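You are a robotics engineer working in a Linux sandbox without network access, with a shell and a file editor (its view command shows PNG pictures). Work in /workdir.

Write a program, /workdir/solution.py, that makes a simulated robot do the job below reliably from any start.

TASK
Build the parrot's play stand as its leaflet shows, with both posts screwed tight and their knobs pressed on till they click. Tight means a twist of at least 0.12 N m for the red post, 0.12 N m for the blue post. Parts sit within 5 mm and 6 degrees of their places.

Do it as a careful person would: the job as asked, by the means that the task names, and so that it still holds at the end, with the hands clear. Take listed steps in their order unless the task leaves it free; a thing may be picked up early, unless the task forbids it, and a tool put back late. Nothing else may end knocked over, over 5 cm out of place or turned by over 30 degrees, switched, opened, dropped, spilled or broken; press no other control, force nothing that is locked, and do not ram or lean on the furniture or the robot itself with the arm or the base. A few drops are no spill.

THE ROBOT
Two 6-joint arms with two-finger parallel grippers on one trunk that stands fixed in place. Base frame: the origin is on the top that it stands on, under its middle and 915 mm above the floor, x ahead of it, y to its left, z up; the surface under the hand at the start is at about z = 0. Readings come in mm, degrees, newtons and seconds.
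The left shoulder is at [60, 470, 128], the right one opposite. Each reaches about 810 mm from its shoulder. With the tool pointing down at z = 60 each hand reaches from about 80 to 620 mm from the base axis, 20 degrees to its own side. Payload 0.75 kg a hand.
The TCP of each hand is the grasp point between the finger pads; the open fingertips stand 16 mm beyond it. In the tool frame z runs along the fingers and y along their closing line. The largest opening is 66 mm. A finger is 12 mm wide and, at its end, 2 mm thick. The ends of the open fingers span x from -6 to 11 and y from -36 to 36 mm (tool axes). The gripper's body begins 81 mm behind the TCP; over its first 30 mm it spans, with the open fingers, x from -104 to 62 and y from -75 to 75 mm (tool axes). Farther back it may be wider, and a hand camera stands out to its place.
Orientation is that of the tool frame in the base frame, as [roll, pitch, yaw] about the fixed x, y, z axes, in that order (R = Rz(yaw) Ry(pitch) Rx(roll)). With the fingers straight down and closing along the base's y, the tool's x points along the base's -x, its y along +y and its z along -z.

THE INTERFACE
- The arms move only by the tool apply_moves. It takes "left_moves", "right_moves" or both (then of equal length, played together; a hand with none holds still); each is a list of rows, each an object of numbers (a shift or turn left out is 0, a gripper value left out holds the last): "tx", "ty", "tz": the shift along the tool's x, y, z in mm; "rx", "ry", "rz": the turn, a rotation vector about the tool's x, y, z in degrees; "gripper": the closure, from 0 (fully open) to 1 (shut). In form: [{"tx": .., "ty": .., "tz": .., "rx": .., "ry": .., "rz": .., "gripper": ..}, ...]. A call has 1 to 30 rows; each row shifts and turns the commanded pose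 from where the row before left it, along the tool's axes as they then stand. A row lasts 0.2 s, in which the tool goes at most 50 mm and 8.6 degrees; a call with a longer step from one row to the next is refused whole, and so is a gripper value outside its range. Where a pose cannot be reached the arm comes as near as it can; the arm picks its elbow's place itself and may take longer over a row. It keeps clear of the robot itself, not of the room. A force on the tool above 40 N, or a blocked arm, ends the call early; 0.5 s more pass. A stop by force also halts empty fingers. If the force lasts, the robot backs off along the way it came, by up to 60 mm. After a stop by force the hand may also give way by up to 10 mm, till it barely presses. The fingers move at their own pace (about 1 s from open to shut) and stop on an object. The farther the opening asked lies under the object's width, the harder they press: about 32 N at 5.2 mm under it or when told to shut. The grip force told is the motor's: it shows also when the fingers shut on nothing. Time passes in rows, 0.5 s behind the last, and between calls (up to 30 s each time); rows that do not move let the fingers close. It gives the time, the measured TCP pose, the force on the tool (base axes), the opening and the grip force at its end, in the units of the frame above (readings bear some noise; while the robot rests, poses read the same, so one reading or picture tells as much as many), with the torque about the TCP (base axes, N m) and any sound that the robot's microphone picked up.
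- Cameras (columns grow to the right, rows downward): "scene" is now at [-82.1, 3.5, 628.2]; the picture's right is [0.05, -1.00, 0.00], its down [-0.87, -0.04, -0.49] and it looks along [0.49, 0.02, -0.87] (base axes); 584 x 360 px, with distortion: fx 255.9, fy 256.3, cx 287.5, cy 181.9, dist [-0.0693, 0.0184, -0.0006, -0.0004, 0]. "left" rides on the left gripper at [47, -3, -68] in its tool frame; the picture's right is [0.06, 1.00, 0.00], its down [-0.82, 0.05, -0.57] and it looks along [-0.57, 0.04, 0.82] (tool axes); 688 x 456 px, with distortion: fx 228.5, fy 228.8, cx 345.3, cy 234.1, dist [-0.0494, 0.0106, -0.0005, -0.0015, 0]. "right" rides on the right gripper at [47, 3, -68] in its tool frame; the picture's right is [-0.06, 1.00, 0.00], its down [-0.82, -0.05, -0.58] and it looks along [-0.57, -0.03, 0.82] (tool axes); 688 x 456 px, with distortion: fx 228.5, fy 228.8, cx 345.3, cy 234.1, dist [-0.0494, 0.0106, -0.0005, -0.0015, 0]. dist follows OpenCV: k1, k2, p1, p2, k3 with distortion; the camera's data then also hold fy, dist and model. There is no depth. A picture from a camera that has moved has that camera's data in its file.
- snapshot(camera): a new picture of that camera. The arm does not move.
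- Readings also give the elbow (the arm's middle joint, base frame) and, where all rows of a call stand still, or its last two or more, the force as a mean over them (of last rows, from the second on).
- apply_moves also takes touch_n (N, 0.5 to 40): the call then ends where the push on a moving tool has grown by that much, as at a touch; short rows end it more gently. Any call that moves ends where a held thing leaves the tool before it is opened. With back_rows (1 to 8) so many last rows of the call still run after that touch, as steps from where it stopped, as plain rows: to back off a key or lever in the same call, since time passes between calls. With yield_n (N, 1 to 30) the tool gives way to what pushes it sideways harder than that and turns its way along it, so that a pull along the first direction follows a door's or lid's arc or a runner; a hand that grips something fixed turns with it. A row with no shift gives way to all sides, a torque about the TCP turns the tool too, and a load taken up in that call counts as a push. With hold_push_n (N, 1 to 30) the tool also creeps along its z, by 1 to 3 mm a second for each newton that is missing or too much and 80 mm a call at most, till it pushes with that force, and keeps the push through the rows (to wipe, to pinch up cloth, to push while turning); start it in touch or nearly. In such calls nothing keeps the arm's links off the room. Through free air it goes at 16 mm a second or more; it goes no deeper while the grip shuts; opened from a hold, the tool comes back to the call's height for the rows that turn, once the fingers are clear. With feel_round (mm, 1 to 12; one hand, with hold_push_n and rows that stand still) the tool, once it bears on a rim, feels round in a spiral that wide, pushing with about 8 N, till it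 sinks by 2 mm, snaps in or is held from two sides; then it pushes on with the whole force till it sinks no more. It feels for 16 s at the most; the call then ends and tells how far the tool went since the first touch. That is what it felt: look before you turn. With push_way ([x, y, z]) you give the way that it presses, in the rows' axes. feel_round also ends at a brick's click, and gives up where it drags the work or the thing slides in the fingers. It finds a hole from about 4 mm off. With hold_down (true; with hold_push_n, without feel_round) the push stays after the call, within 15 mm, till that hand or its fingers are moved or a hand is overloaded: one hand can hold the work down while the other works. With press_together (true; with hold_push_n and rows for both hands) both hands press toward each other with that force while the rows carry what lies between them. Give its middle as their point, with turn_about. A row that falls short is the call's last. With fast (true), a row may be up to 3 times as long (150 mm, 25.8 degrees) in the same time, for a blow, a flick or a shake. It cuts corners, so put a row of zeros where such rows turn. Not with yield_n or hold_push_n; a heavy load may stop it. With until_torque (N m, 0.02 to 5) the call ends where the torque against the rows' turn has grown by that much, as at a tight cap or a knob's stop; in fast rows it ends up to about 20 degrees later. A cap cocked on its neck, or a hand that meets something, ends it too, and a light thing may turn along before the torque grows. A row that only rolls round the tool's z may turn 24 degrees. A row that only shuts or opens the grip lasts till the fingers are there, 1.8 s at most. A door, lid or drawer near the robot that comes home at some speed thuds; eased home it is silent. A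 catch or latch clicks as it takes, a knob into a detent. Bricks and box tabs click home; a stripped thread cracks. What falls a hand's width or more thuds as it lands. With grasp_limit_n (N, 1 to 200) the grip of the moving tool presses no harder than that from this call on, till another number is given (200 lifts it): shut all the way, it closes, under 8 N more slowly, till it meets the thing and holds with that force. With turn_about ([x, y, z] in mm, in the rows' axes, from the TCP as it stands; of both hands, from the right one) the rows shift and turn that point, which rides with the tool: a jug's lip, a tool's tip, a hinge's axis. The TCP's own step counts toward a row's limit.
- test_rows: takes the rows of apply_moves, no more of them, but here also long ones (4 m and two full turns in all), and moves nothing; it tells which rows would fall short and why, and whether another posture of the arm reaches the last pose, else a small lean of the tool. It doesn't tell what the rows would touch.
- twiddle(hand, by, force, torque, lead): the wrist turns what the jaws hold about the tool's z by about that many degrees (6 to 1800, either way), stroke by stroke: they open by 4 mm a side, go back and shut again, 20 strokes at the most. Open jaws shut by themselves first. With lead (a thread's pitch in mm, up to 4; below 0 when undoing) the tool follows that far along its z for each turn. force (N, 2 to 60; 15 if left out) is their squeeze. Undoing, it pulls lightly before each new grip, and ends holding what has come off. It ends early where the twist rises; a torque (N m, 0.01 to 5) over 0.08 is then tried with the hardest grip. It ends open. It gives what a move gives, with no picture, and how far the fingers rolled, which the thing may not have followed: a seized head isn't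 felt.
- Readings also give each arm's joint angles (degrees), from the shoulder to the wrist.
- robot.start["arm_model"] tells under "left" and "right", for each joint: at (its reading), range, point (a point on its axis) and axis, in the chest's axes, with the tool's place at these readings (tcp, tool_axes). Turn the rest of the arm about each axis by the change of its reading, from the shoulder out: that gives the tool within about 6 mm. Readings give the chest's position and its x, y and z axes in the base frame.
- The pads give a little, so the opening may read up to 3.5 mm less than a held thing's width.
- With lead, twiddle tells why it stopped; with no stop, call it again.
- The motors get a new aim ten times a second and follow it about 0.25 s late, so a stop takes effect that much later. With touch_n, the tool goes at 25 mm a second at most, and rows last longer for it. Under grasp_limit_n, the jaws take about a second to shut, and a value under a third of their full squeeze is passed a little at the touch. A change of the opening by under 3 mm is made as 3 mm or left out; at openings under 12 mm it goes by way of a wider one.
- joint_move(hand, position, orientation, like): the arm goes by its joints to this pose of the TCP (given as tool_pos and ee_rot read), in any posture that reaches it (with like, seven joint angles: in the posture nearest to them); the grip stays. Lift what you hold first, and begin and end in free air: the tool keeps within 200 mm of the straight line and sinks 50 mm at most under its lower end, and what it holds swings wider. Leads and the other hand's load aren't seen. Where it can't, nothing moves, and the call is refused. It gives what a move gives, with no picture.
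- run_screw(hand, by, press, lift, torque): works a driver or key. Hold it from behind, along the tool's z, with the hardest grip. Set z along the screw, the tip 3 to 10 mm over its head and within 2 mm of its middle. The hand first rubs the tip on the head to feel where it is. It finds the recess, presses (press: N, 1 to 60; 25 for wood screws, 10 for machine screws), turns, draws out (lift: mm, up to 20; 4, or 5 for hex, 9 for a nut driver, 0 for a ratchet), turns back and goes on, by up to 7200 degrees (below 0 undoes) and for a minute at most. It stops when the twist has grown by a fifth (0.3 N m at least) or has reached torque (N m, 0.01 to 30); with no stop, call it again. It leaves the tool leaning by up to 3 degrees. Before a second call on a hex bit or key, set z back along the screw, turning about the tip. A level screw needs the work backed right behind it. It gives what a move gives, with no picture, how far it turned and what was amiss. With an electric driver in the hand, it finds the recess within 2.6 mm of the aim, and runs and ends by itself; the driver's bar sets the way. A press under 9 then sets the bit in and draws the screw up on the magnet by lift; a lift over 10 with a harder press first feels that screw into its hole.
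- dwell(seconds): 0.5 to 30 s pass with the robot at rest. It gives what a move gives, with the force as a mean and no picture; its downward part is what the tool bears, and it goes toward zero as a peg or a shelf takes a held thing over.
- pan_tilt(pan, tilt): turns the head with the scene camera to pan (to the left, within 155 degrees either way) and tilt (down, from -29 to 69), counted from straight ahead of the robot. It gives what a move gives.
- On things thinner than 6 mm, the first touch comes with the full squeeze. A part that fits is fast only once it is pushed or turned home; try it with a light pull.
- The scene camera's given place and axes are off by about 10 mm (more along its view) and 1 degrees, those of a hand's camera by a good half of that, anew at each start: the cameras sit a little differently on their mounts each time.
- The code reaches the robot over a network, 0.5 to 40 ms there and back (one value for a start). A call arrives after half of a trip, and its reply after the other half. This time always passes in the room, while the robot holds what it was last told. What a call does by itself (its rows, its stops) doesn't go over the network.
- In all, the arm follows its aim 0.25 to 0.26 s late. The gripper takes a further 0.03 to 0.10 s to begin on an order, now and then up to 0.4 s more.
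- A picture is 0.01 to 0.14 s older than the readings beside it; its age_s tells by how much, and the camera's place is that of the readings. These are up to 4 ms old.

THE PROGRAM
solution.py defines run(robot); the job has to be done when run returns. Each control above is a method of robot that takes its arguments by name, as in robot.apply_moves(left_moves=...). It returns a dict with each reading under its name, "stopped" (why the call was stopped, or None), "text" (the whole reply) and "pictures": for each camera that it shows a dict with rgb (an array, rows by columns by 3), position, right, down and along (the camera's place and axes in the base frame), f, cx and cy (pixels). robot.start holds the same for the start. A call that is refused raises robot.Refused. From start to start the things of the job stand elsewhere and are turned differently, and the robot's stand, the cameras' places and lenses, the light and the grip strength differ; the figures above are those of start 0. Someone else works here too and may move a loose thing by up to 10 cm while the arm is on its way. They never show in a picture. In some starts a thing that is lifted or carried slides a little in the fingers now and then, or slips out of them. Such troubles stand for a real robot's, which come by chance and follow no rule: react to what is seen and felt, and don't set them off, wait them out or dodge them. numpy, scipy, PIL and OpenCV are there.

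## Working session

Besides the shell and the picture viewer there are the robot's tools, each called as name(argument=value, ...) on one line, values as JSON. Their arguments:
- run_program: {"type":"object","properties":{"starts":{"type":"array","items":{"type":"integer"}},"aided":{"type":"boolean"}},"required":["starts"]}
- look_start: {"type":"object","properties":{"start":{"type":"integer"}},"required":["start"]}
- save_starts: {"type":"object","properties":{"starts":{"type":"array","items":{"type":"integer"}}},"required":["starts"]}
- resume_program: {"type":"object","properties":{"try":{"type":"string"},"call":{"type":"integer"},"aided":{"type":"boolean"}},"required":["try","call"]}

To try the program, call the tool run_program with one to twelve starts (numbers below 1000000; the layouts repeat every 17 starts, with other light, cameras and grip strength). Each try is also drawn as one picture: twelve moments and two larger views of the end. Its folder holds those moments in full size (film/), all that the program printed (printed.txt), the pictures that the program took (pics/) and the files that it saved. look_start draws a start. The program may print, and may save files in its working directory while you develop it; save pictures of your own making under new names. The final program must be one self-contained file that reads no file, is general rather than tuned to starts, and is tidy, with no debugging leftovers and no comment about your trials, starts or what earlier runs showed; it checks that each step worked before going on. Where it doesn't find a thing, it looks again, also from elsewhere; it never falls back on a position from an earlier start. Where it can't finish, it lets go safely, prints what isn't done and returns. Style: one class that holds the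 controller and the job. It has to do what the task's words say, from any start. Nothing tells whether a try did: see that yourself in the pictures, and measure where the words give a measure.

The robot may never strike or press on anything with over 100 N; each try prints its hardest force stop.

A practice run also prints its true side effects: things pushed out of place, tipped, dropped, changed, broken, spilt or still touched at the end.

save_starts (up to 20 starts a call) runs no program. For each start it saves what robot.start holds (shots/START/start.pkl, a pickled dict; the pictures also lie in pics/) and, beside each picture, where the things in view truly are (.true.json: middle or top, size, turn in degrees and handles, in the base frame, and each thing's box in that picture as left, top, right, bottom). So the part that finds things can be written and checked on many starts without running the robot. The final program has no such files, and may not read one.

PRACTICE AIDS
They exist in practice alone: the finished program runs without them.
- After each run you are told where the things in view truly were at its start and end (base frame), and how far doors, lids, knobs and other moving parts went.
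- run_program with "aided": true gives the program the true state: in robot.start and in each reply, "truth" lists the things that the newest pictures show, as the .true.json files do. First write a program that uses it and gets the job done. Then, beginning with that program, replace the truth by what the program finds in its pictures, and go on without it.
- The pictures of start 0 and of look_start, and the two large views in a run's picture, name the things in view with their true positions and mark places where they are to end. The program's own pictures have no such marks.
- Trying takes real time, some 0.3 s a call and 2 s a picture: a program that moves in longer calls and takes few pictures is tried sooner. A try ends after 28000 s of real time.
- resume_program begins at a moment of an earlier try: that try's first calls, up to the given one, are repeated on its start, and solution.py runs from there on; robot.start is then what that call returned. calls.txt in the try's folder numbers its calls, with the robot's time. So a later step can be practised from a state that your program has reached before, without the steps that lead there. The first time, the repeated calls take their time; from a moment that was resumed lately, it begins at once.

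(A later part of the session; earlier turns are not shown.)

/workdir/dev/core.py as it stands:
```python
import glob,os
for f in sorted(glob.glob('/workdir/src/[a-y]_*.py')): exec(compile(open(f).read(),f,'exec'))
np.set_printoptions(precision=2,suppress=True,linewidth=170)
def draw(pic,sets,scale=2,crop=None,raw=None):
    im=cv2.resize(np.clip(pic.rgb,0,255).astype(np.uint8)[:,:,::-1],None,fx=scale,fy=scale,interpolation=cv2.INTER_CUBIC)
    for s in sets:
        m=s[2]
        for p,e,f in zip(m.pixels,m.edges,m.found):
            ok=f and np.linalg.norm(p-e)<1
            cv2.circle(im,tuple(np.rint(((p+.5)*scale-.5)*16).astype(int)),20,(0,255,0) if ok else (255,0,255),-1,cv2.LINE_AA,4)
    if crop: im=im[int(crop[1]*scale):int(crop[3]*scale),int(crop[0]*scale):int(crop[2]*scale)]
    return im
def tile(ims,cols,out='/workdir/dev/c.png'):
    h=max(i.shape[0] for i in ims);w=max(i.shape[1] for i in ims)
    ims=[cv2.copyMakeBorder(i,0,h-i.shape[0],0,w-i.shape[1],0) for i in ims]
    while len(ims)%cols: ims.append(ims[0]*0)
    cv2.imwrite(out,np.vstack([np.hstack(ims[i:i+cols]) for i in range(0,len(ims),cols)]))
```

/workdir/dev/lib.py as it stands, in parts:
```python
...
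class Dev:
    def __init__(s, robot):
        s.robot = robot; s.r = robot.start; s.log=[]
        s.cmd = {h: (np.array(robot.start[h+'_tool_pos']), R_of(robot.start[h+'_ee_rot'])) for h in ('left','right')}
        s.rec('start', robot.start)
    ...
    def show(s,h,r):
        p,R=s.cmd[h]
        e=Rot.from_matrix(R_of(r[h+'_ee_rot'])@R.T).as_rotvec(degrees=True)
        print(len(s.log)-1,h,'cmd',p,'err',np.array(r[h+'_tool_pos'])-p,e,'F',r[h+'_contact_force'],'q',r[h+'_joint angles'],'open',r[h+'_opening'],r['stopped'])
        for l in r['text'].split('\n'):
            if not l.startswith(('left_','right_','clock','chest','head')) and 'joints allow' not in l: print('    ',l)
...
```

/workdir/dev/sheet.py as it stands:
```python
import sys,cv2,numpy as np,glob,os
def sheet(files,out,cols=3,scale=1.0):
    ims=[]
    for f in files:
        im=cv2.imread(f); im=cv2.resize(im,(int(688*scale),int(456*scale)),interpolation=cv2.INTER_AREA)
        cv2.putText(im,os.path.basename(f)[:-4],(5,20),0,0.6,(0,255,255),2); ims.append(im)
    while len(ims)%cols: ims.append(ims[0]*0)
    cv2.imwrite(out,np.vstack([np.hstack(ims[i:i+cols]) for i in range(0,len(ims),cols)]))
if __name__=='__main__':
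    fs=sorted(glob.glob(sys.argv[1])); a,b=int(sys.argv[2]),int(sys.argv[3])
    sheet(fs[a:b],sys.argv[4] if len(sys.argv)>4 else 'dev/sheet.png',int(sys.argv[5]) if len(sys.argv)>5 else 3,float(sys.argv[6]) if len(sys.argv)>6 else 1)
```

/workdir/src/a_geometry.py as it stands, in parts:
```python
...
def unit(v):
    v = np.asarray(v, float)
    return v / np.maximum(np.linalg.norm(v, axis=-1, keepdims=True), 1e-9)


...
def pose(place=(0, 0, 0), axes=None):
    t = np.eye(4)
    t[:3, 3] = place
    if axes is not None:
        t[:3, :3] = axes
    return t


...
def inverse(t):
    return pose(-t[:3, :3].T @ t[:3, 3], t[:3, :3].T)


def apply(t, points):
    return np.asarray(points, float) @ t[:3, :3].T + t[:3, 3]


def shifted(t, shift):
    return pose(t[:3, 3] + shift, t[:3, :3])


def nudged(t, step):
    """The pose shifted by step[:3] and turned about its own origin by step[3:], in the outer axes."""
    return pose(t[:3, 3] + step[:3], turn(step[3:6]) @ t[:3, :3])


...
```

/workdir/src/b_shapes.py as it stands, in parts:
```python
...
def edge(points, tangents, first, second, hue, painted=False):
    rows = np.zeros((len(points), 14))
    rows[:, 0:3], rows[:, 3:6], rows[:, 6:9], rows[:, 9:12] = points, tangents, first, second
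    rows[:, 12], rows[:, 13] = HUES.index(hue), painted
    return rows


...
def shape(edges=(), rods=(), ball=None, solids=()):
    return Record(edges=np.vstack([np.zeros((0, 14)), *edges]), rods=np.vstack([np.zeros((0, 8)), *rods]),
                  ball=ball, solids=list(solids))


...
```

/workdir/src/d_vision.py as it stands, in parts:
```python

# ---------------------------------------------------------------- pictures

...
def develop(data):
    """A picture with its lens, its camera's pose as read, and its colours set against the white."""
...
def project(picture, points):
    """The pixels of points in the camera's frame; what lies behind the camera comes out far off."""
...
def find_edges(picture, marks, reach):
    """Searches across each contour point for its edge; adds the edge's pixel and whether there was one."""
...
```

run_program(starts=[2,3,4,7])

```text
start 2: the program ran to its end; ended at 19 s after 29 calls; force stops 0; side effects: none; picture: runs/005_start2/film.png
truly, at the start (base frame, mm): play stand base middle [267.0, -90.0, 18.0], turned -90.0 degrees; ladder side middle [358.0, -378.0, 72.0], turned 4.0 degrees; ladder side middle [418.0, -373.0, 72.0], turned 4.0 degrees; ladder rung middle [254.0, -332.0, 12.0], turned -86.0 degrees; ladder rung middle [259.0, -391.0, 12.0], turned -86.0 degrees; ladder rung middle [264.0, -451.0, 12.0], turned -86.0 degrees; ladder rung middle [268.0, -511.0, 12.0], turned -86.0 degrees; treat cup middle [168.0, 288.0, 22.0], turned -86.0 degrees; treat cup middle [174.0, 199.0, 22.0], turned -86.0 degrees; yellow chew ring middle [408.0, -494.0, 13.0], turned -86.0 degrees; green chew ring middle [259.0, 169.0, 13.0], turned -86.0 degrees; perch middle [268.0, 107.0, 14.0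], turned 4.0 degrees; red post middle [341.0, 299.0, 111.0], turned -86.0 degrees; red knob middle [253.0, 304.0, 18.0], turned -86.0 degrees; blue post middle [346.0, 224.0, 111.0], turned -86.0 degrees; blue knob middle [256.0, 242.0, 18.0], turned -86.0 degrees
truly, at the end (base frame, mm): play stand base middle [267.0, -90.0, 18.0], turned -90.0 degrees; ladder side middle [358.0, -378.0, 72.0], turned 4.0 degrees; ladder side middle [418.0, -373.0, 72.0], turned 4.0 degrees; ladder rung middle [254.0, -332.0, 12.0], turned -86.0 degrees; ladder rung middle [259.0, -391.0, 12.0], turned -86.0 degrees; ladder rung middle [264.0, -451.0, 12.0], turned -86.0 degrees; ladder rung middle [268.0, -511.0, 12.0], turned -86.0 degrees; treat cup middle [168.0, 288.0, 22.0], turned -86.0 degrees; treat cup middle [174.0, 199.0, 22.0], turned -86.0 degrees; yellow chew ring middle [408.0, -494.0, 13.0], turned -86.0 degrees; green chew ring middle [259.0, 169.0, 13.0], turned -86.0 degrees; perch middle [268.0, 107.0, 14.0], turned 4.0 degrees; red post middle [341.0, 299.0, 111.0], turned -86.0 degrees; red knob middle [253.0, 304.0, 18.0], turned -86.0 degrees; blue post middle [346.0, 224.0, 111.0], turned -86.0 degrees; blue knob middle [256.0, 242.0, 18.0], turned -86.0 degrees
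1 left cmd [330. 430. 290.] err [-1.8  1.5  2.8] [-0.  -0.1 -0.1] F [-1.3, 1.1, 1.3] q [8.2, -15.6, 0.0, 94.2, 0.0, 101.4, 8.0] open 66.1 None
2 left cmd [450. 480. 120.] err [-4.1 -2.4 -0.4] [-0.1  0.8  0.1] F [-7.0, -1.4, -1.5] q [-1.1, 8.8, 0.0, 99.8, 0.1, 72.2, -1.1] open 66.1 None
3 right cmd [ 300. -400.  300.] err [1.5 1.9 0.4] [0.13 0.06 0.7 ] F [5.5, 2.2, 3.9] q [16.5, -18.7, 0.0, 95.4, 0.2, 103.4, 35.8] open 66.1 None
4 right cmd [ 200. -680.  300.] err [-1.8  3.9 -3.7] [ 1.23 -0.33 -0.01] F [-1.0, 3.9, -4.2] q [-56.8, -19.1, 0.0, 96.6, 0.9, 103.4, 3.3] open 66.1 None
5 right cmd [ 180. -700.  120.] err [4.1 3.2 1.8] [ 0.71 -0.63 -0.  ] F [1.4, 0.6, 2.7] q [-62.0, -14.7, 0.0, 126.6, 0.9, 68.5, -2.3] open 66.1 None
6 left cmd [450. 480. 120.] err [-2.6 -2.2 -0.3] [-0.1  0.6  0. ] F [-5.1, -0.9, -1.3] q [-1.2, 8.9, 0.0, 99.7, 0.1, 72.0, -1.2] open 66.1 None
66.1 9.1
9 left cmd [450. 480. 120.] err [-1.6 -2.2 -0.5] [-0.1  0.4  0. ] F [-3.1, -0.3, 0.7] q [-1.2, 9.0, 0.0, 99.6, 0.1, 71.9, -1.2] open 52.9 None
52.9 10.4
12 left cmd [450. 480. 120.] err [-1.6 -2.2 -0.4] [-0.1  0.4  0.1] F [-2.1, -0.7, -0.3] q [-1.2, 9.0, 0.0, 99.6, 0.1, 71.9, -1.2] open 40.0 None
40.0 11.7
15 left cmd [450. 480. 120.] err [-1.5 -2.2 -0.4] [-0.1  0.4  0.1] F [-3.4, -1.2, -0.8] q [-1.2, 9.0, 0.0, 99.6, 0.1, 71.9, -1.2] open 30.0 None
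30.0 13.0
18 left cmd [450. 480. 120.] err [-1.2 -2.1 -0.4] [-0.1  0.3  0.1] F [-0.2, -0.2, 0.7] q [-1.2, 9.0, 0.0, 99.6, 0.1, 71.8, -1.2] open 19.9 None
19.9 14.3
21 left cmd [450. 480. 120.] err [-1.8 -2.1 -0.3] [-0.1  0.5  0.1] F [-5.6, -0.3, -1.3] q [-1.2, 9.0, 0.0, 99.6, 0.1, 72.0, -1.2] open 10.1 None
10.1 15.7
24 left cmd [450. 480. 120.] err [-1.  -1.9 -0.1] [-0.1  0.3  0.1] F [0.0, -0.4, 0.9] q [-1.2, 9.0, 0.0, 99.6, 0.1, 71.8, -1.2] open 0.0 None
0.0 17.2
27 left cmd [450. 480. 120.] err [-0.8 -1.8 -0.2] [-0.1  0.3  0.1] F [-0.5, 0.0, 0.6] q [-1.2, 9.0, 0.0, 99.6, 0.1, 71.8, -1.2] open 66.1 None
65.5 19.1

start 3: the program ran to its end; ended at 20 s after 29 calls; force stops 0; side effects: none; picture: runs/005_start3/film.png
truly, at the start (base frame, mm): play stand base middle [268.0, -88.0, 18.0], turned -90.0 degrees; ladder side middle [348.0, -375.0, 72.0], turned 2.0 degrees; ladder side middle [408.0, -373.0, 72.0], turned 2.0 degrees; ladder rung middle [246.0, -324.0, 12.0], turned -88.0 degrees; ladder rung middle [248.0, -384.0, 12.0], turned -88.0 degrees; ladder rung middle [250.0, -444.0, 12.0], turned -88.0 degrees; ladder rung middle [252.0, -504.0, 12.0], turned -88.0 degrees; treat cup middle [178.0, 322.0, 22.0], turned -97.0 degrees; treat cup middle [166.0, 233.0, 22.0], turned -97.0 degrees; yellow chew ring middle [392.0, -493.0, 13.0], turned -88.0 degrees; green chew ring middle [244.0, 188.0, 13.0], turned -97.0 degrees; perch middle [241.0, 126.0, 14.0], turned -7.0 degrees; red post middle [349.0, 300.0, 111.0], turned -97.0 degrees; red knob middle [263.0, 321.0, 18.0], turned -97.0 degrees; blue post middle [340.0, 226.0, 111.0], turned -97.0 degrees; blue knob middle [255.0, 260.0, 18.0], turned -97.0 degrees
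truly, at the end (base frame, mm): play stand base middle [268.0, -88.0, 18.0], turned -90.0 degrees; ladder side middle [348.0, -375.0, 72.0], turned 2.0 degrees; ladder side middle [408.0, -373.0, 72.0], turned 2.0 degrees; ladder rung middle [246.0, -324.0, 12.0], turned -88.0 degrees; ladder rung middle [248.0, -384.0, 12.0], turned -88.0 degrees; ladder rung middle [250.0, -444.0, 12.0], turned -88.0 degrees; ladder rung middle [252.0, -504.0, 12.0], turned -88.0 degrees; treat cup middle [178.0, 322.0, 22.0], turned -97.0 degrees; treat cup middle [166.0, 233.0, 22.0], turned -97.0 degrees; yellow chew ring middle [392.0, -493.0, 13.0], turned -88.0 degrees; green chew ring middle [244.0, 188.0, 13.0], turned -97.0 degrees; perch middle [241.0, 126.0, 14.0], turned -7.0 degrees; red post middle [349.0, 300.0, 111.0], turned -97.0 degrees; red knob middle [263.0, 321.0, 18.0], turned -97.0 degrees; blue post middle [340.0, 226.0, 111.0], turned -97.0 degrees; blue knob middle [255.0, 260.0, 18.0], turned -97.0 degrees
1 left cmd [330. 430. 290.] err [0.7 3.4 3.9] [ 0.1 -0.3  0. ] F [0.2, 0.5, 3.8] q [7.8, -15.3, 0.0, 93.7, -0.1, 101.4, 7.8] open 65.9 None
2 left cmd [450. 480. 120.] err [-3.7  0.3  0.6] [0.1 0.8 0.3] F [-7.6, -1.0, -0.9] q [-1.5, 8.8, 0.0, 99.7, -0.1, 72.3, -1.2] open 65.9 None
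3 right cmd [ 300. -400.  300.] err [ 2.2  2.6 -0.7] [ 0.16 -0.16  0.9 ] F [4.4, 2.0, 3.3] q [16.5, -18.7, 0.0, 95.6, 0.1, 103.0, 35.7] open 65.9 None
4 right cmd [ 200. -680.  300.] err [-2.6  1.2 -4.9] [ 1.44 -0.09  0.09] F [-2.2, 4.6, -5.0] q [-57.3, -18.6, 0.0, 96.4, 0.9, 103.4, 2.7] open 65.9 None
5 right cmd [ 180. -700.  120.] err [ 3.6  4.3 -1.2] [ 0.57 -0.59  0.1 ] F [1.5, -0.2, 2.6] q [-61.9, -14.8, 0.0, 127.3, 0.9, 67.8, -2.4] open 65.9 None
6 left cmd [450. 480. 120.] err [-2.1  0.7  0.4] [0.1 0.6 0.3] F [-4.8, -1.2, -0.2] q [-1.5, 9.0, 0.0, 99.5, -0.1, 72.2, -1.2] open 65.9 None
65.9 9.3
9 left cmd [450. 480. 120.] err [-0.8  0.4  0.3] [-0.1  0.2 -0.1] F [-3.1, -2.0, 0.2] q [-1.6, 9.0, 0.0, 99.5, 0.1, 71.8, -1.8] open 52.9 None
52.9 10.7
12 left cmd [450. 480. 120.] err [-0.7  0.5  0.3] [-0.2  0.2 -0.1] F [-3.5, 0.3, -0.4] q [-1.6, 9.0, 0.0, 99.5, 0.2, 71.8, -1.8] open 39.9 None
39.9 12.0
15 left cmd [450. 480. 120.] err [-0.7  1.6  0.3] [ 0.1  0.2 -0.2] F [-1.6, -0.5, 1.0] q [-1.6, 9.0, 0.0, 99.4, -0.1, 71.8, -1.8] open 30.0 None
30.0 13.8
18 left cmd [450. 480. 120.] err [-1.1  1.5  0.3] [ 0.1  0.4 -0.1] F [-2.6, 0.2, -0.7] q [-1.6, 9.0, 0.0, 99.4, -0.1, 72.0, -1.8] open 19.9 None
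19.9 15.2
21 left cmd [450. 480. 120.] err [-1.6  1.1  0.1] [ 0.   0.6 -0.1] F [-5.9, -0.7, -0.4] q [-1.6, 9.1, 0.0, 99.4, 0.0, 72.1, -1.8] open 10.1 None
10.1 16.5
24 left cmd [450. 480. 120.] err [-0.8  0.7  0. ] [-0.2  0.4 -0.1] F [-0.9, -0.4, -0.1] q [-1.7, 9.1, 0.0, 99.4, 0.1, 71.9, -1.8] open 0.0 None
0.0 17.9
27 left cmd [450. 480. 120.] err [-0.1  1.5  0. ] [ 0.   0.2 -0.1] F [0.2, 0.2, 0.7] q [-1.7, 9.1, 0.0, 99.4, 0.0, 71.8, -1.8] open 65.9 None
65.9 19.8

start 4: the program ran to its end; ended at 20 s after 29 calls; force stops 0; side effects: none; picture: runs/005_start4/film.png
truly, at the start (base frame, mm): play stand base middle [238.0, -112.0, 18.0], turned -3.0 degrees; ladder side middle [349.0, -360.0, 72.0], turned 6.0 degrees; ladder side middle [408.0, -354.0, 72.0], turned 6.0 degrees; ladder rung middle [244.0, -316.0, 12.0], turned -84.0 degrees; ladder rung middle [250.0, -375.0, 12.0], turned -84.0 degrees; ladder rung middle [256.0, -435.0, 12.0], turned -84.0 degrees; ladder rung middle [261.0, -495.0, 12.0], turned -84.0 degrees; treat cup middle [183.0, 290.0, 22.0], turned -89.0 degrees; treat cup middle [185.0, 200.0, 22.0], turned -89.0 degrees; yellow chew ring middle [400.0, -475.0, 13.0], turned -84.0 degrees; green chew ring middle [269.0, 167.0, 13.0], turned -89.0 degrees; perch middle [275.0, 105.0, 14.0], turned 1.0 degrees; red post middle [356.0, 294.0, 111.0], turned -89.0 degrees; red knob middle [268.0, 302.0, 18.0], turned -89.0 degrees; blue post middle [358.0, 219.0, 111.0], turned -89.0 degrees; blue knob middle [269.0, 240.0, 18.0], turned -89.0 degrees
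truly, at the end (base frame, mm): play stand base middle [238.0, -112.0, 18.0], turned -3.0 degrees; ladder side middle [349.0, -360.0, 72.0], turned 6.0 degrees; ladder side middle [408.0, -354.0, 72.0], turned 6.0 degrees; ladder rung middle [244.0, -316.0, 12.0], turned -84.0 degrees; ladder rung middle [250.0, -375.0, 12.0], turned -84.0 degrees; ladder rung middle [256.0, -435.0, 12.0], turned -84.0 degrees; ladder rung middle [261.0, -495.0, 12.0], turned -84.0 degrees; treat cup middle [183.0, 290.0, 22.0], turned -89.0 degrees; treat cup middle [185.0, 200.0, 22.0], turned -89.0 degrees; yellow chew ring middle [400.0, -475.0, 13.0], turned -84.0 degrees; green chew ring middle [269.0, 167.0, 13.0], turned -89.0 degrees; perch middle [275.0, 105.0, 14.0], turned 1.0 degrees; red post middle [356.0, 294.0, 111.0], turned -89.0 degrees; red knob middle [268.0, 302.0, 18.0], turned -89.0 degrees; blue post middle [358.0, 219.0, 111.0], turned -89.0 degrees; blue knob middle [269.0, 240.0, 18.0], turned -89.0 degrees
1 left cmd [330. 430. 290.] err [-0.4  1.8  3.8] [ 0.1 -0.2 -0.3] F [-0.4, 1.4, 3.2] q [8.2, -15.3, 0.0, 93.7, -0.2, 101.5, 7.9] open 66.0 None
2 left cmd [450. 480. 120.] err [-4.2  0.7  1.3] [0.1 0.8 0.1] F [-6.8, -1.2, -0.5] q [-1.5, 8.7, 0.0, 99.7, -0.1, 72.5, -1.4] open 66.0 None
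3 right cmd [ 300. -400.  300.] err [ 1.8  1.2 -1.5] [ 0.03  0.09 -0.  ] F [5.3, 2.9, 4.2] q [16.4, -18.8, 0.0, 95.9, 0.1, 103.0, 36.3] open 66.0 None
4 right cmd [ 200. -680.  300.] err [-1.7  3.7 -3.3] [1.7  0.06 0.09] F [-1.8, 3.8, -5.8] q [-56.9, -18.6, 0.0, 96.1, 0.9, 104.0, 3.2] open 66.0 None
5 right cmd [ 180. -700.  120.] err [ 3.7  3.1 -1.2] [ 0.75 -0.49 -0.  ] F [2.7, -0.8, 2.5] q [-62.0, -14.4, 0.0, 126.9, 0.8, 68.0, -2.4] open 66.0 None
6 left cmd [450. 480. 120.] err [-2.6  1.2  0.9] [0.1 0.6 0.1] F [-4.3, -0.9, -1.2] q [-1.6, 8.9, 0.0, 99.5, -0.1, 72.2, -1.5] open 66.0 None
66.0 9.2
9 left cmd [450. 480. 120.] err [-1.9  1.2  1.1] [-0.2  0.4  0.1] F [-3.3, -0.8, 0.8] q [-1.7, 8.9, 0.0, 99.5, 0.2, 72.1, -1.8] open 53.1 None
53.1 10.6
12 left cmd [450. 480. 120.] err [-2.   1.7  1.2] [-0.1  0.5  0.1] F [-6.5, -0.3, -0.7] q [-1.8, 8.9, 0.0, 99.4, 0.1, 72.2, -1.8] open 39.9 None
39.9 12.3
15 left cmd [450. 480. 120.] err [-0.9  1.5  1.3] [-0.1  0.2  0.1] F [-0.4, 0.2, -0.4] q [-1.8, 8.9, 0.0, 99.4, 0.1, 71.9, -1.8] open 30.0 None
30.0 13.6
18 left cmd [450. 480. 120.] err [-0.9  2.   1.3] [ 0.   0.2 -0. ] F [-2.5, -0.1, -0.7] q [-1.8, 8.9, 0.0, 99.4, 0.0, 71.9, -1.8] open 20.1 None
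20.1 15.0
21 left cmd [450. 480. 120.] err [-1.3  1.4  1.4] [-0.2  0.3  0.1] F [-2.9, -0.5, -0.3] q [-1.8, 8.9, 0.0, 99.4, 0.2, 72.1, -1.8] open 9.9 None
9.9 16.3
24 left cmd [450. 480. 120.] err [-1.3  1.8  1.4] [-0.   0.3  0.1] F [-3.0, 0.0, -0.8] q [-1.8, 8.9, 0.0, 99.4, 0.0, 72.1, -1.8] open 0.0 None
0.0 17.6
27 left cmd [450. 480. 120.] err [-0.7  1.9  1.4] [ 0.   0.2 -0. ] F [0.2, -0.3, 0.8] q [-1.8, 8.9, 0.0, 99.4, 0.0, 71.9, -1.8] open 66.0 None
65.7 19.6

start 7: the program ran to its end; ended at 20 s after 29 calls; force stops 0; side effects: none; picture: runs/005_start7/film.png
truly, at the start (base frame, mm): play stand base middle [285.0, -91.0, 18.0], turned -91.0 degrees; ladder side middle [358.0, -364.0, 72.0], turned 0.0 degrees; ladder side middle [418.0, -363.0, 72.0], turned 0.0 degrees; ladder rung middle [258.0, -310.0, 12.0], turned -90.0 degrees; ladder rung middle [258.0, -370.0, 12.0], turned -90.0 degrees; ladder rung middle [258.0, -430.0, 12.0], turned -90.0 degrees; ladder rung middle [258.0, -490.0, 12.0], turned -90.0 degrees; treat cup middle [171.0, 336.0, 22.0], turned -100.0 degrees; treat cup middle [155.0, 247.0, 22.0], turned -100.0 degrees; yellow chew ring middle [398.0, -483.0, 13.0], turned -90.0 degrees; green chew ring middle [231.0, 198.0, 13.0], turned -100.0 degrees; perch middle [225.0, 136.0, 14.0], turned -10.0 degrees; red post middle [341.0, 306.0, 111.0], turned -100.0 degrees; red knob middle [256.0, 331.0, 18.0], turned -100.0 degrees; blue post middle [328.0, 232.0, 111.0], turned -100.0 degrees; blue knob middle [245.0, 270.0, 18.0], turned -100.0 degrees
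truly, at the end (base frame, mm): play stand base middle [285.0, -91.0, 18.0], turned -91.0 degrees; ladder side middle [358.0, -364.0, 72.0], turned 0.0 degrees; ladder side middle [418.0, -363.0, 72.0], turned 0.0 degrees; ladder rung middle [258.0, -310.0, 12.0], turned -90.0 degrees; ladder rung middle [258.0, -370.0, 12.0], turned -90.0 degrees; ladder rung middle [258.0, -430.0, 12.0], turned -90.0 degrees; ladder rung middle [258.0, -490.0, 12.0], turned -90.0 degrees; treat cup middle [171.0, 336.0, 22.0], turned -100.0 degrees; treat cup middle [155.0, 247.0, 22.0], turned -100.0 degrees; yellow chew ring middle [398.0, -483.0, 13.0], turned -90.0 degrees; green chew ring middle [231.0, 198.0, 13.0], turned -100.0 degrees; perch middle [225.0, 136.0, 14.0], turned -10.0 degrees; red post middle [341.0, 306.0, 111.0], turned -100.0 degrees; red knob middle [256.0, 331.0, 18.0], turned -100.0 degrees; blue post middle [328.0, 232.0, 111.0], turned -100.0 degrees; blue knob middle [245.0, 270.0, 18.0], turned -100.0 degrees
1 left cmd [330. 430. 290.] err [ 1.7 -0.4 -0.6] [ 0.1  0.1 -0.1] F [4.5, 0.4, 3.9] q [8.6, -14.8, 0.0, 94.1, -0.1, 100.9, 8.4] open 66.0 None
2 left cmd [450. 480. 120.] err [-4.1 -1.3  0.3] [0.2 0.5 0.1] F [-6.7, -0.5, -1.3] q [-1.2, 8.6, 0.0, 100.0, -0.2, 72.0, -1.1] open 66.0 None
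3 right cmd [ 300. -400.  300.] err [3.1 1.9 0.2] [ 0.31 -0.32  0.7 ] F [4.7, 2.5, 3.6] q [16.3, -18.7, 0.0, 95.5, 0.3, 102.8, 35.6] open 66.0 None
4 right cmd [ 200. -680.  300.] err [-0.6  4.1 -6.5] [ 1.49 -0.18  0.09] F [-2.0, 4.6, -4.7] q [-56.7, -18.9, 0.0, 96.9, 1.0, 103.2, 3.3] open 66.0 None
5 right cmd [ 180. -700.  120.] err [ 3.7  1.9 -2.3] [ 0.71 -0.63  0.2 ] F [1.3, -0.3, 2.6] q [-62.2, -14.2, 0.0, 126.9, 1.0, 67.7, -2.8] open 66.0 None
6 left cmd [450. 480. 120.] err [-2.3 -0.9  0.6] [0.1 0.3 0.1] F [-4.9, 0.1, 0.0] q [-1.2, 8.7, 0.0, 99.8, -0.2, 71.9, -1.1] open 66.0 None
66.0 9.4
9 left cmd [450. 480. 120.] err [-0.9 -0.9  0.8] [ 0.  -0.1  0.1] F [-2.1, -0.1, 0.7] q [-1.3, 8.7, 0.0, 99.8, 0.0, 71.5, -1.3] open 53.1 None
53.1 10.8
12 left cmd [450. 480. 120.] err [-0.9 -1.1  0.8] [-0.1 -0.1  0.1] F [-4.4, -0.8, 0.9] q [-1.4, 8.7, 0.0, 99.7, 0.1, 71.5, -1.3] open 39.9 None
39.9 12.1
15 left cmd [450. 480. 120.] err [-0.8 -0.8  0.8] [-0.  -0.1 -0. ] F [-2.9, -0.6, 0.2] q [-1.4, 8.7, 0.0, 99.7, 0.0, 71.5, -1.4] open 30.0 None
30.0 13.5
18 left cmd [450. 480. 120.] err [-0.7 -0.9  0.8] [-0.1 -0.1 -0. ] F [-4.1, -0.7, -0.6] q [-1.4, 8.7, 0.0, 99.7, 0.1, 71.5, -1.4] open 20.1 None
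20.1 14.9
21 left cmd [450. 480. 120.] err [-0.7 -0.6  0.8] [-0.  -0.1 -0. ] F [-3.3, -1.8, -0.4] q [-1.4, 8.8, 0.0, 99.7, 0.0, 71.5, -1.5] open 9.9 None
9.9 16.6
24 left cmd [450. 480. 120.] err [-0.6 -0.8  0.8] [-0.1 -0.1 -0. ] F [-3.9, -1.4, -0.1] q [-1.4, 8.8, 0.0, 99.7, 0.1, 71.5, -1.5] open 0.0 None
0.0 18.0
27 left cmd [450. 480. 120.] err [-0.5 -0.4  0.8] [-0.  -0.1 -0.1] F [-3.0, -0.1, -0.4] q [-1.4, 8.8, 0.0, 99.7, 0.0, 71.5, -1.5] open 65.7 None
66.0 20.0
```

```bash
cd /workdir && ls runs/005_start3/pics | grep png | tr '\n' ' '; python3 - <<'E'
import glob,sys
sys.path.insert(0,'dev')
from sheet import sheet
fs=sorted(glob.glob('runs/005_start3/pics/*_left.png'))[1:]
sheet([fs[i] for i in (0,3,5,6)],'dev/c.png',2,1.0)
E
```

```text
000_left.png 000_right.png 000_scene.png 008_left.png 009_right.png 011_left.png 012_right.png 015_left.png 016_right.png 018_left.png 019_right.png 021_left.png 022_right.png 024_left.png 025_right.png 028_left.png 029_right.png 031_left.png 032_right.png 
```

View /workdir/dev/c.png

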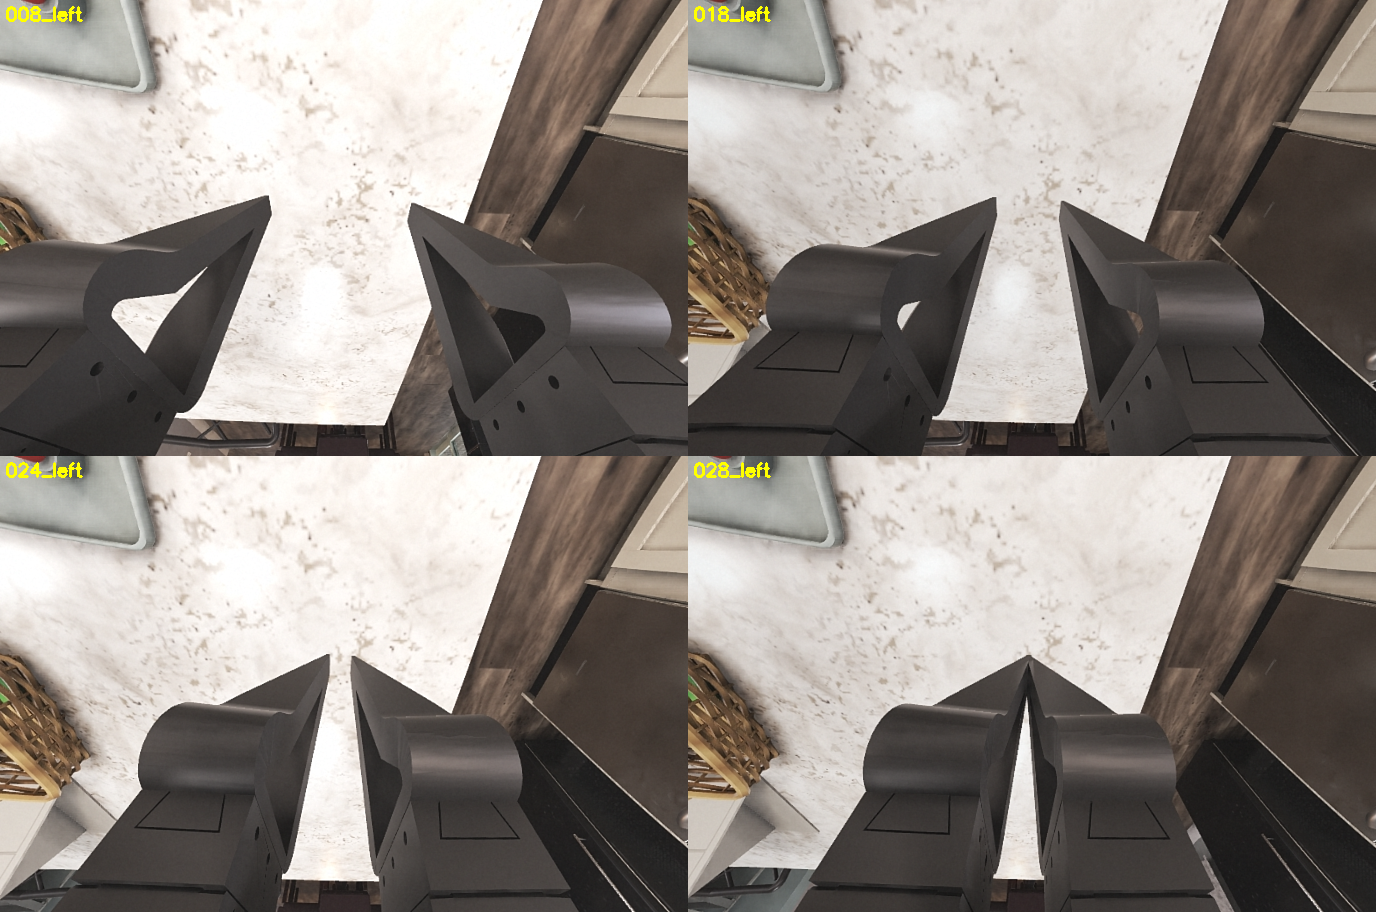

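```bash
cd /workdir && cat > dev/fingerfit.py <<'E'
import sys;sys.path.insert(0,'dev')
from core import *
import pickle
from scipy.optimize import least_squares
def tool(r,h): return pose(r[h+'_tool_pos'],Rotation.from_euler('xyz',r[h+'_ee_rot'],degrees=True).as_matrix())
cams=[]
for s in (2,3,4,7):
    L=pickle.load(open(f'runs/005_start{s}/log.pkl','rb'))
    for h in('left','right'):
        m=inverse(tool(L[0]['r'],h))@develop(L[0]['r']['pictures'][h]).pose
        obs=[]
        sn=[e for e in L if e['what']=='snap' and e['cam']==h]
        for i,e in enumerate(sn[:6]):
            last=[x for x in L if x['what']=='grip'][i]['r']
            p=develop(e['r']['pictures'][h]);o=last[h+'_opening']
            dark=(p.rgb.max(2)<140)&(p.strength<.2)
            obs.append((p,o,dark))
        cams.append((s,h,m,obs))
        if s==2: print(m)
def fingers(g,o):
    A=np.array([g[0],g[1],16]);B=np.array([g[0]-g[2],g[3],g[4]]);C=np.array([g[5],g[6],-55]);D=np.array([g[7],g[8],-25]);A2=np.array([g[9],g[10],14.])
    E=[]
    for s in(1,-1):
        f=lambda P:(P+[0,o/2,0])*[1,s,1]
        for a,b,out in((A,B,[0,-s,.3]),(B,C,[-.3,-s,0]),(A2,D,[1,s,0])):
            t=np.linspace(.12,.88,6 if a is A else 20)[:,None]
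            r=edge(f(a)+t*(f(b)-f(a)),unit(f(b)-f(a)),[.3,0,-1],out,'finger',True);E.append(r)
    return shape(E)
g=np.array([6,0,12,0,16,-14,6.,16,18,6,2.5])
mx=np.zeros((len(cams),6))
# rough mount from the tips
for k,(s,h,m,obs) in enumerate(cams):
    p,o,dark=obs[0];tips=[]
    for x0,x1 in((200,345),(345,465)):
        ys,xs=np.nonzero(cv2.erode(dark.astype(np.uint8),np.ones((2,2)))[140:260,x0:x1]);sc=-ys+(0.3*xs if x0==200 else -0.3*xs);j=sc.argmax();tips.append((xs[j]+x0,ys[j]+140))
    f=lambda x:np.r_[(project(p,apply(inverse(shifted(m,x)),[[6,-33,16],[6,33,16]]))-tips).ravel(),x/30]
    mx[k,:3]=least_squares(f,np.zeros(3)).x
print(mx[:,:3])
for reach in(20,14,10,6,4,2,2):
    M=[]
    for k,(s,h,m,obs) in enumerate(cams):
        for p,o,_ in obs:
            T=inverse(nudged(m,mx[k]));F=fingers(g,o);P=F.edges[:,:3]
            px=project(p,apply(T,P));al=project(p,apply(T,P+.3*F.edges[:,3:6]))-px;n=unit(al)[:,::-1]*[1,-1]
            n*=np.sign(((project(p,apply(T,P+.3*F.edges[:,9:12]))-px)*n).sum(1))[:,None]
            mk=find_edges(p,Record(points=P,pixels=px,normals=n,hues=np.full(len(P),9)),reach);M.append((k,p,o,mk))
    def res(x):
        gg=x[:11];xx=x[11:].reshape(-1,6);R=[];Fs={}
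        for k,p,o,mk in M:
            P=Fs.setdefault(o,None)
            if P is None: P=Fs[o]=fingers(gg,o).edges[:,:3]
            R.append(((project(p,apply(inverse(nudged(cams[k][2],xx[k])),P))-mk.edges)*mk.normals).sum(1)*mk.found/(reach/6))
        return np.r_[np.concatenate(R),(xx/[8,8,8,.6,.6,.6]).ravel(),(gg[0]-gg[2]/2)*10,(gg-g)/10]
    s_=least_squares(res,np.r_[g,mx.ravel()],loss='cauchy',max_nfev=6);g=s_.x[:11];mx=s_.x[11:].reshape(-1,6)
    print(reach,g,np.median(np.abs(s_.fun))*reach/6)
print(mx,mx.mean(0))
tile([draw(p,[(0,0,mk)],1.5,(100,150,600,456)) for k,p,o,mk in (M[12],M[15],M[17],M[20])],2)
E
time python3 dev/fingerfit.py
```

```text
[[  0.06  -0.82  -0.57  47.72]
 [  1.     0.05   0.04  -3.42]
 [ -0.    -0.58   0.82 -69.37]
 [  0.     0.     0.     1.  ]]
[[ -0.06  -0.82  -0.57  47.58]
 [  1.    -0.05  -0.03   3.  ]
 [ -0.    -0.58   0.82 -68.98]
 [  0.     0.     0.     1.  ]]
[[-11.1   -4.99   6.89]
 [ -2.85  -5.4    4.6 ]
 [  6.64   2.22  -7.45]
 [ -0.55   6.23   3.8 ]
 [ -1.69  -0.77   4.87]
 [ -4.83   3.93  -3.53]
 [  5.17   5.86   4.87]
 [ -5.28  -5.71   2.71]]
20 [  7.63  -0.39  12.2    0.58  18.27 -25.65   6.67  15.6   19.78   7.57   3.41] 0.2863810022264989
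14 [  8.7   -0.21  11.2   -0.01  16.99 -29.15   7.31  15.46  20.22   7.88   2.79] 0.12564337850198215
10 [  6.05   0.05   9.23  -0.04  15.9  -29.67   7.25  14.5   19.87   7.06   2.28] 0.11113837962858637
6 [  4.15   0.01   7.62  -0.04  15.98 -29.98   7.26  14.23  19.9    6.77   2.37] 0.10853090563641082
4 [  3.22   0.01   6.41  -0.04  15.97 -29.7    7.25  14.49  19.9    7.05   2.39] 0.1020352701051081
2 [  2.63   0.01   5.26  -0.04  15.92 -29.12   7.25  15.04  19.91   7.58   2.43] 0.09859811815729687
2 [  2.38   0.     4.76  -0.04  15.91 -28.86   7.25  15.29  19.91   7.84   2.43] 0.09898032199383026
[[ -9.01  -5.53   5.17  -0.45  -0.36   0.32]
 [ -0.8   -4.05   2.2    0.34   0.06   0.41]
 [  7.22   2.87 -10.04   0.04   0.61   0.19]
 [  1.19   6.73   2.04   0.05  -0.    -0.05]
 [  0.14  -0.48   2.97  -0.06  -0.15   0.31]
 [ -3.01   4.15  -5.92  -0.26  -0.09   0.12]
 [  6.57   5.68   2.05   0.06   0.57  -0.42]
 [ -3.49  -5.81   1.24  -0.29  -0.18   0.32]] [-0.15  0.44 -0.04 -0.07  0.06  0.15]
real	0m14.344s
user	0m16.678s
sys	0m0.548s
```

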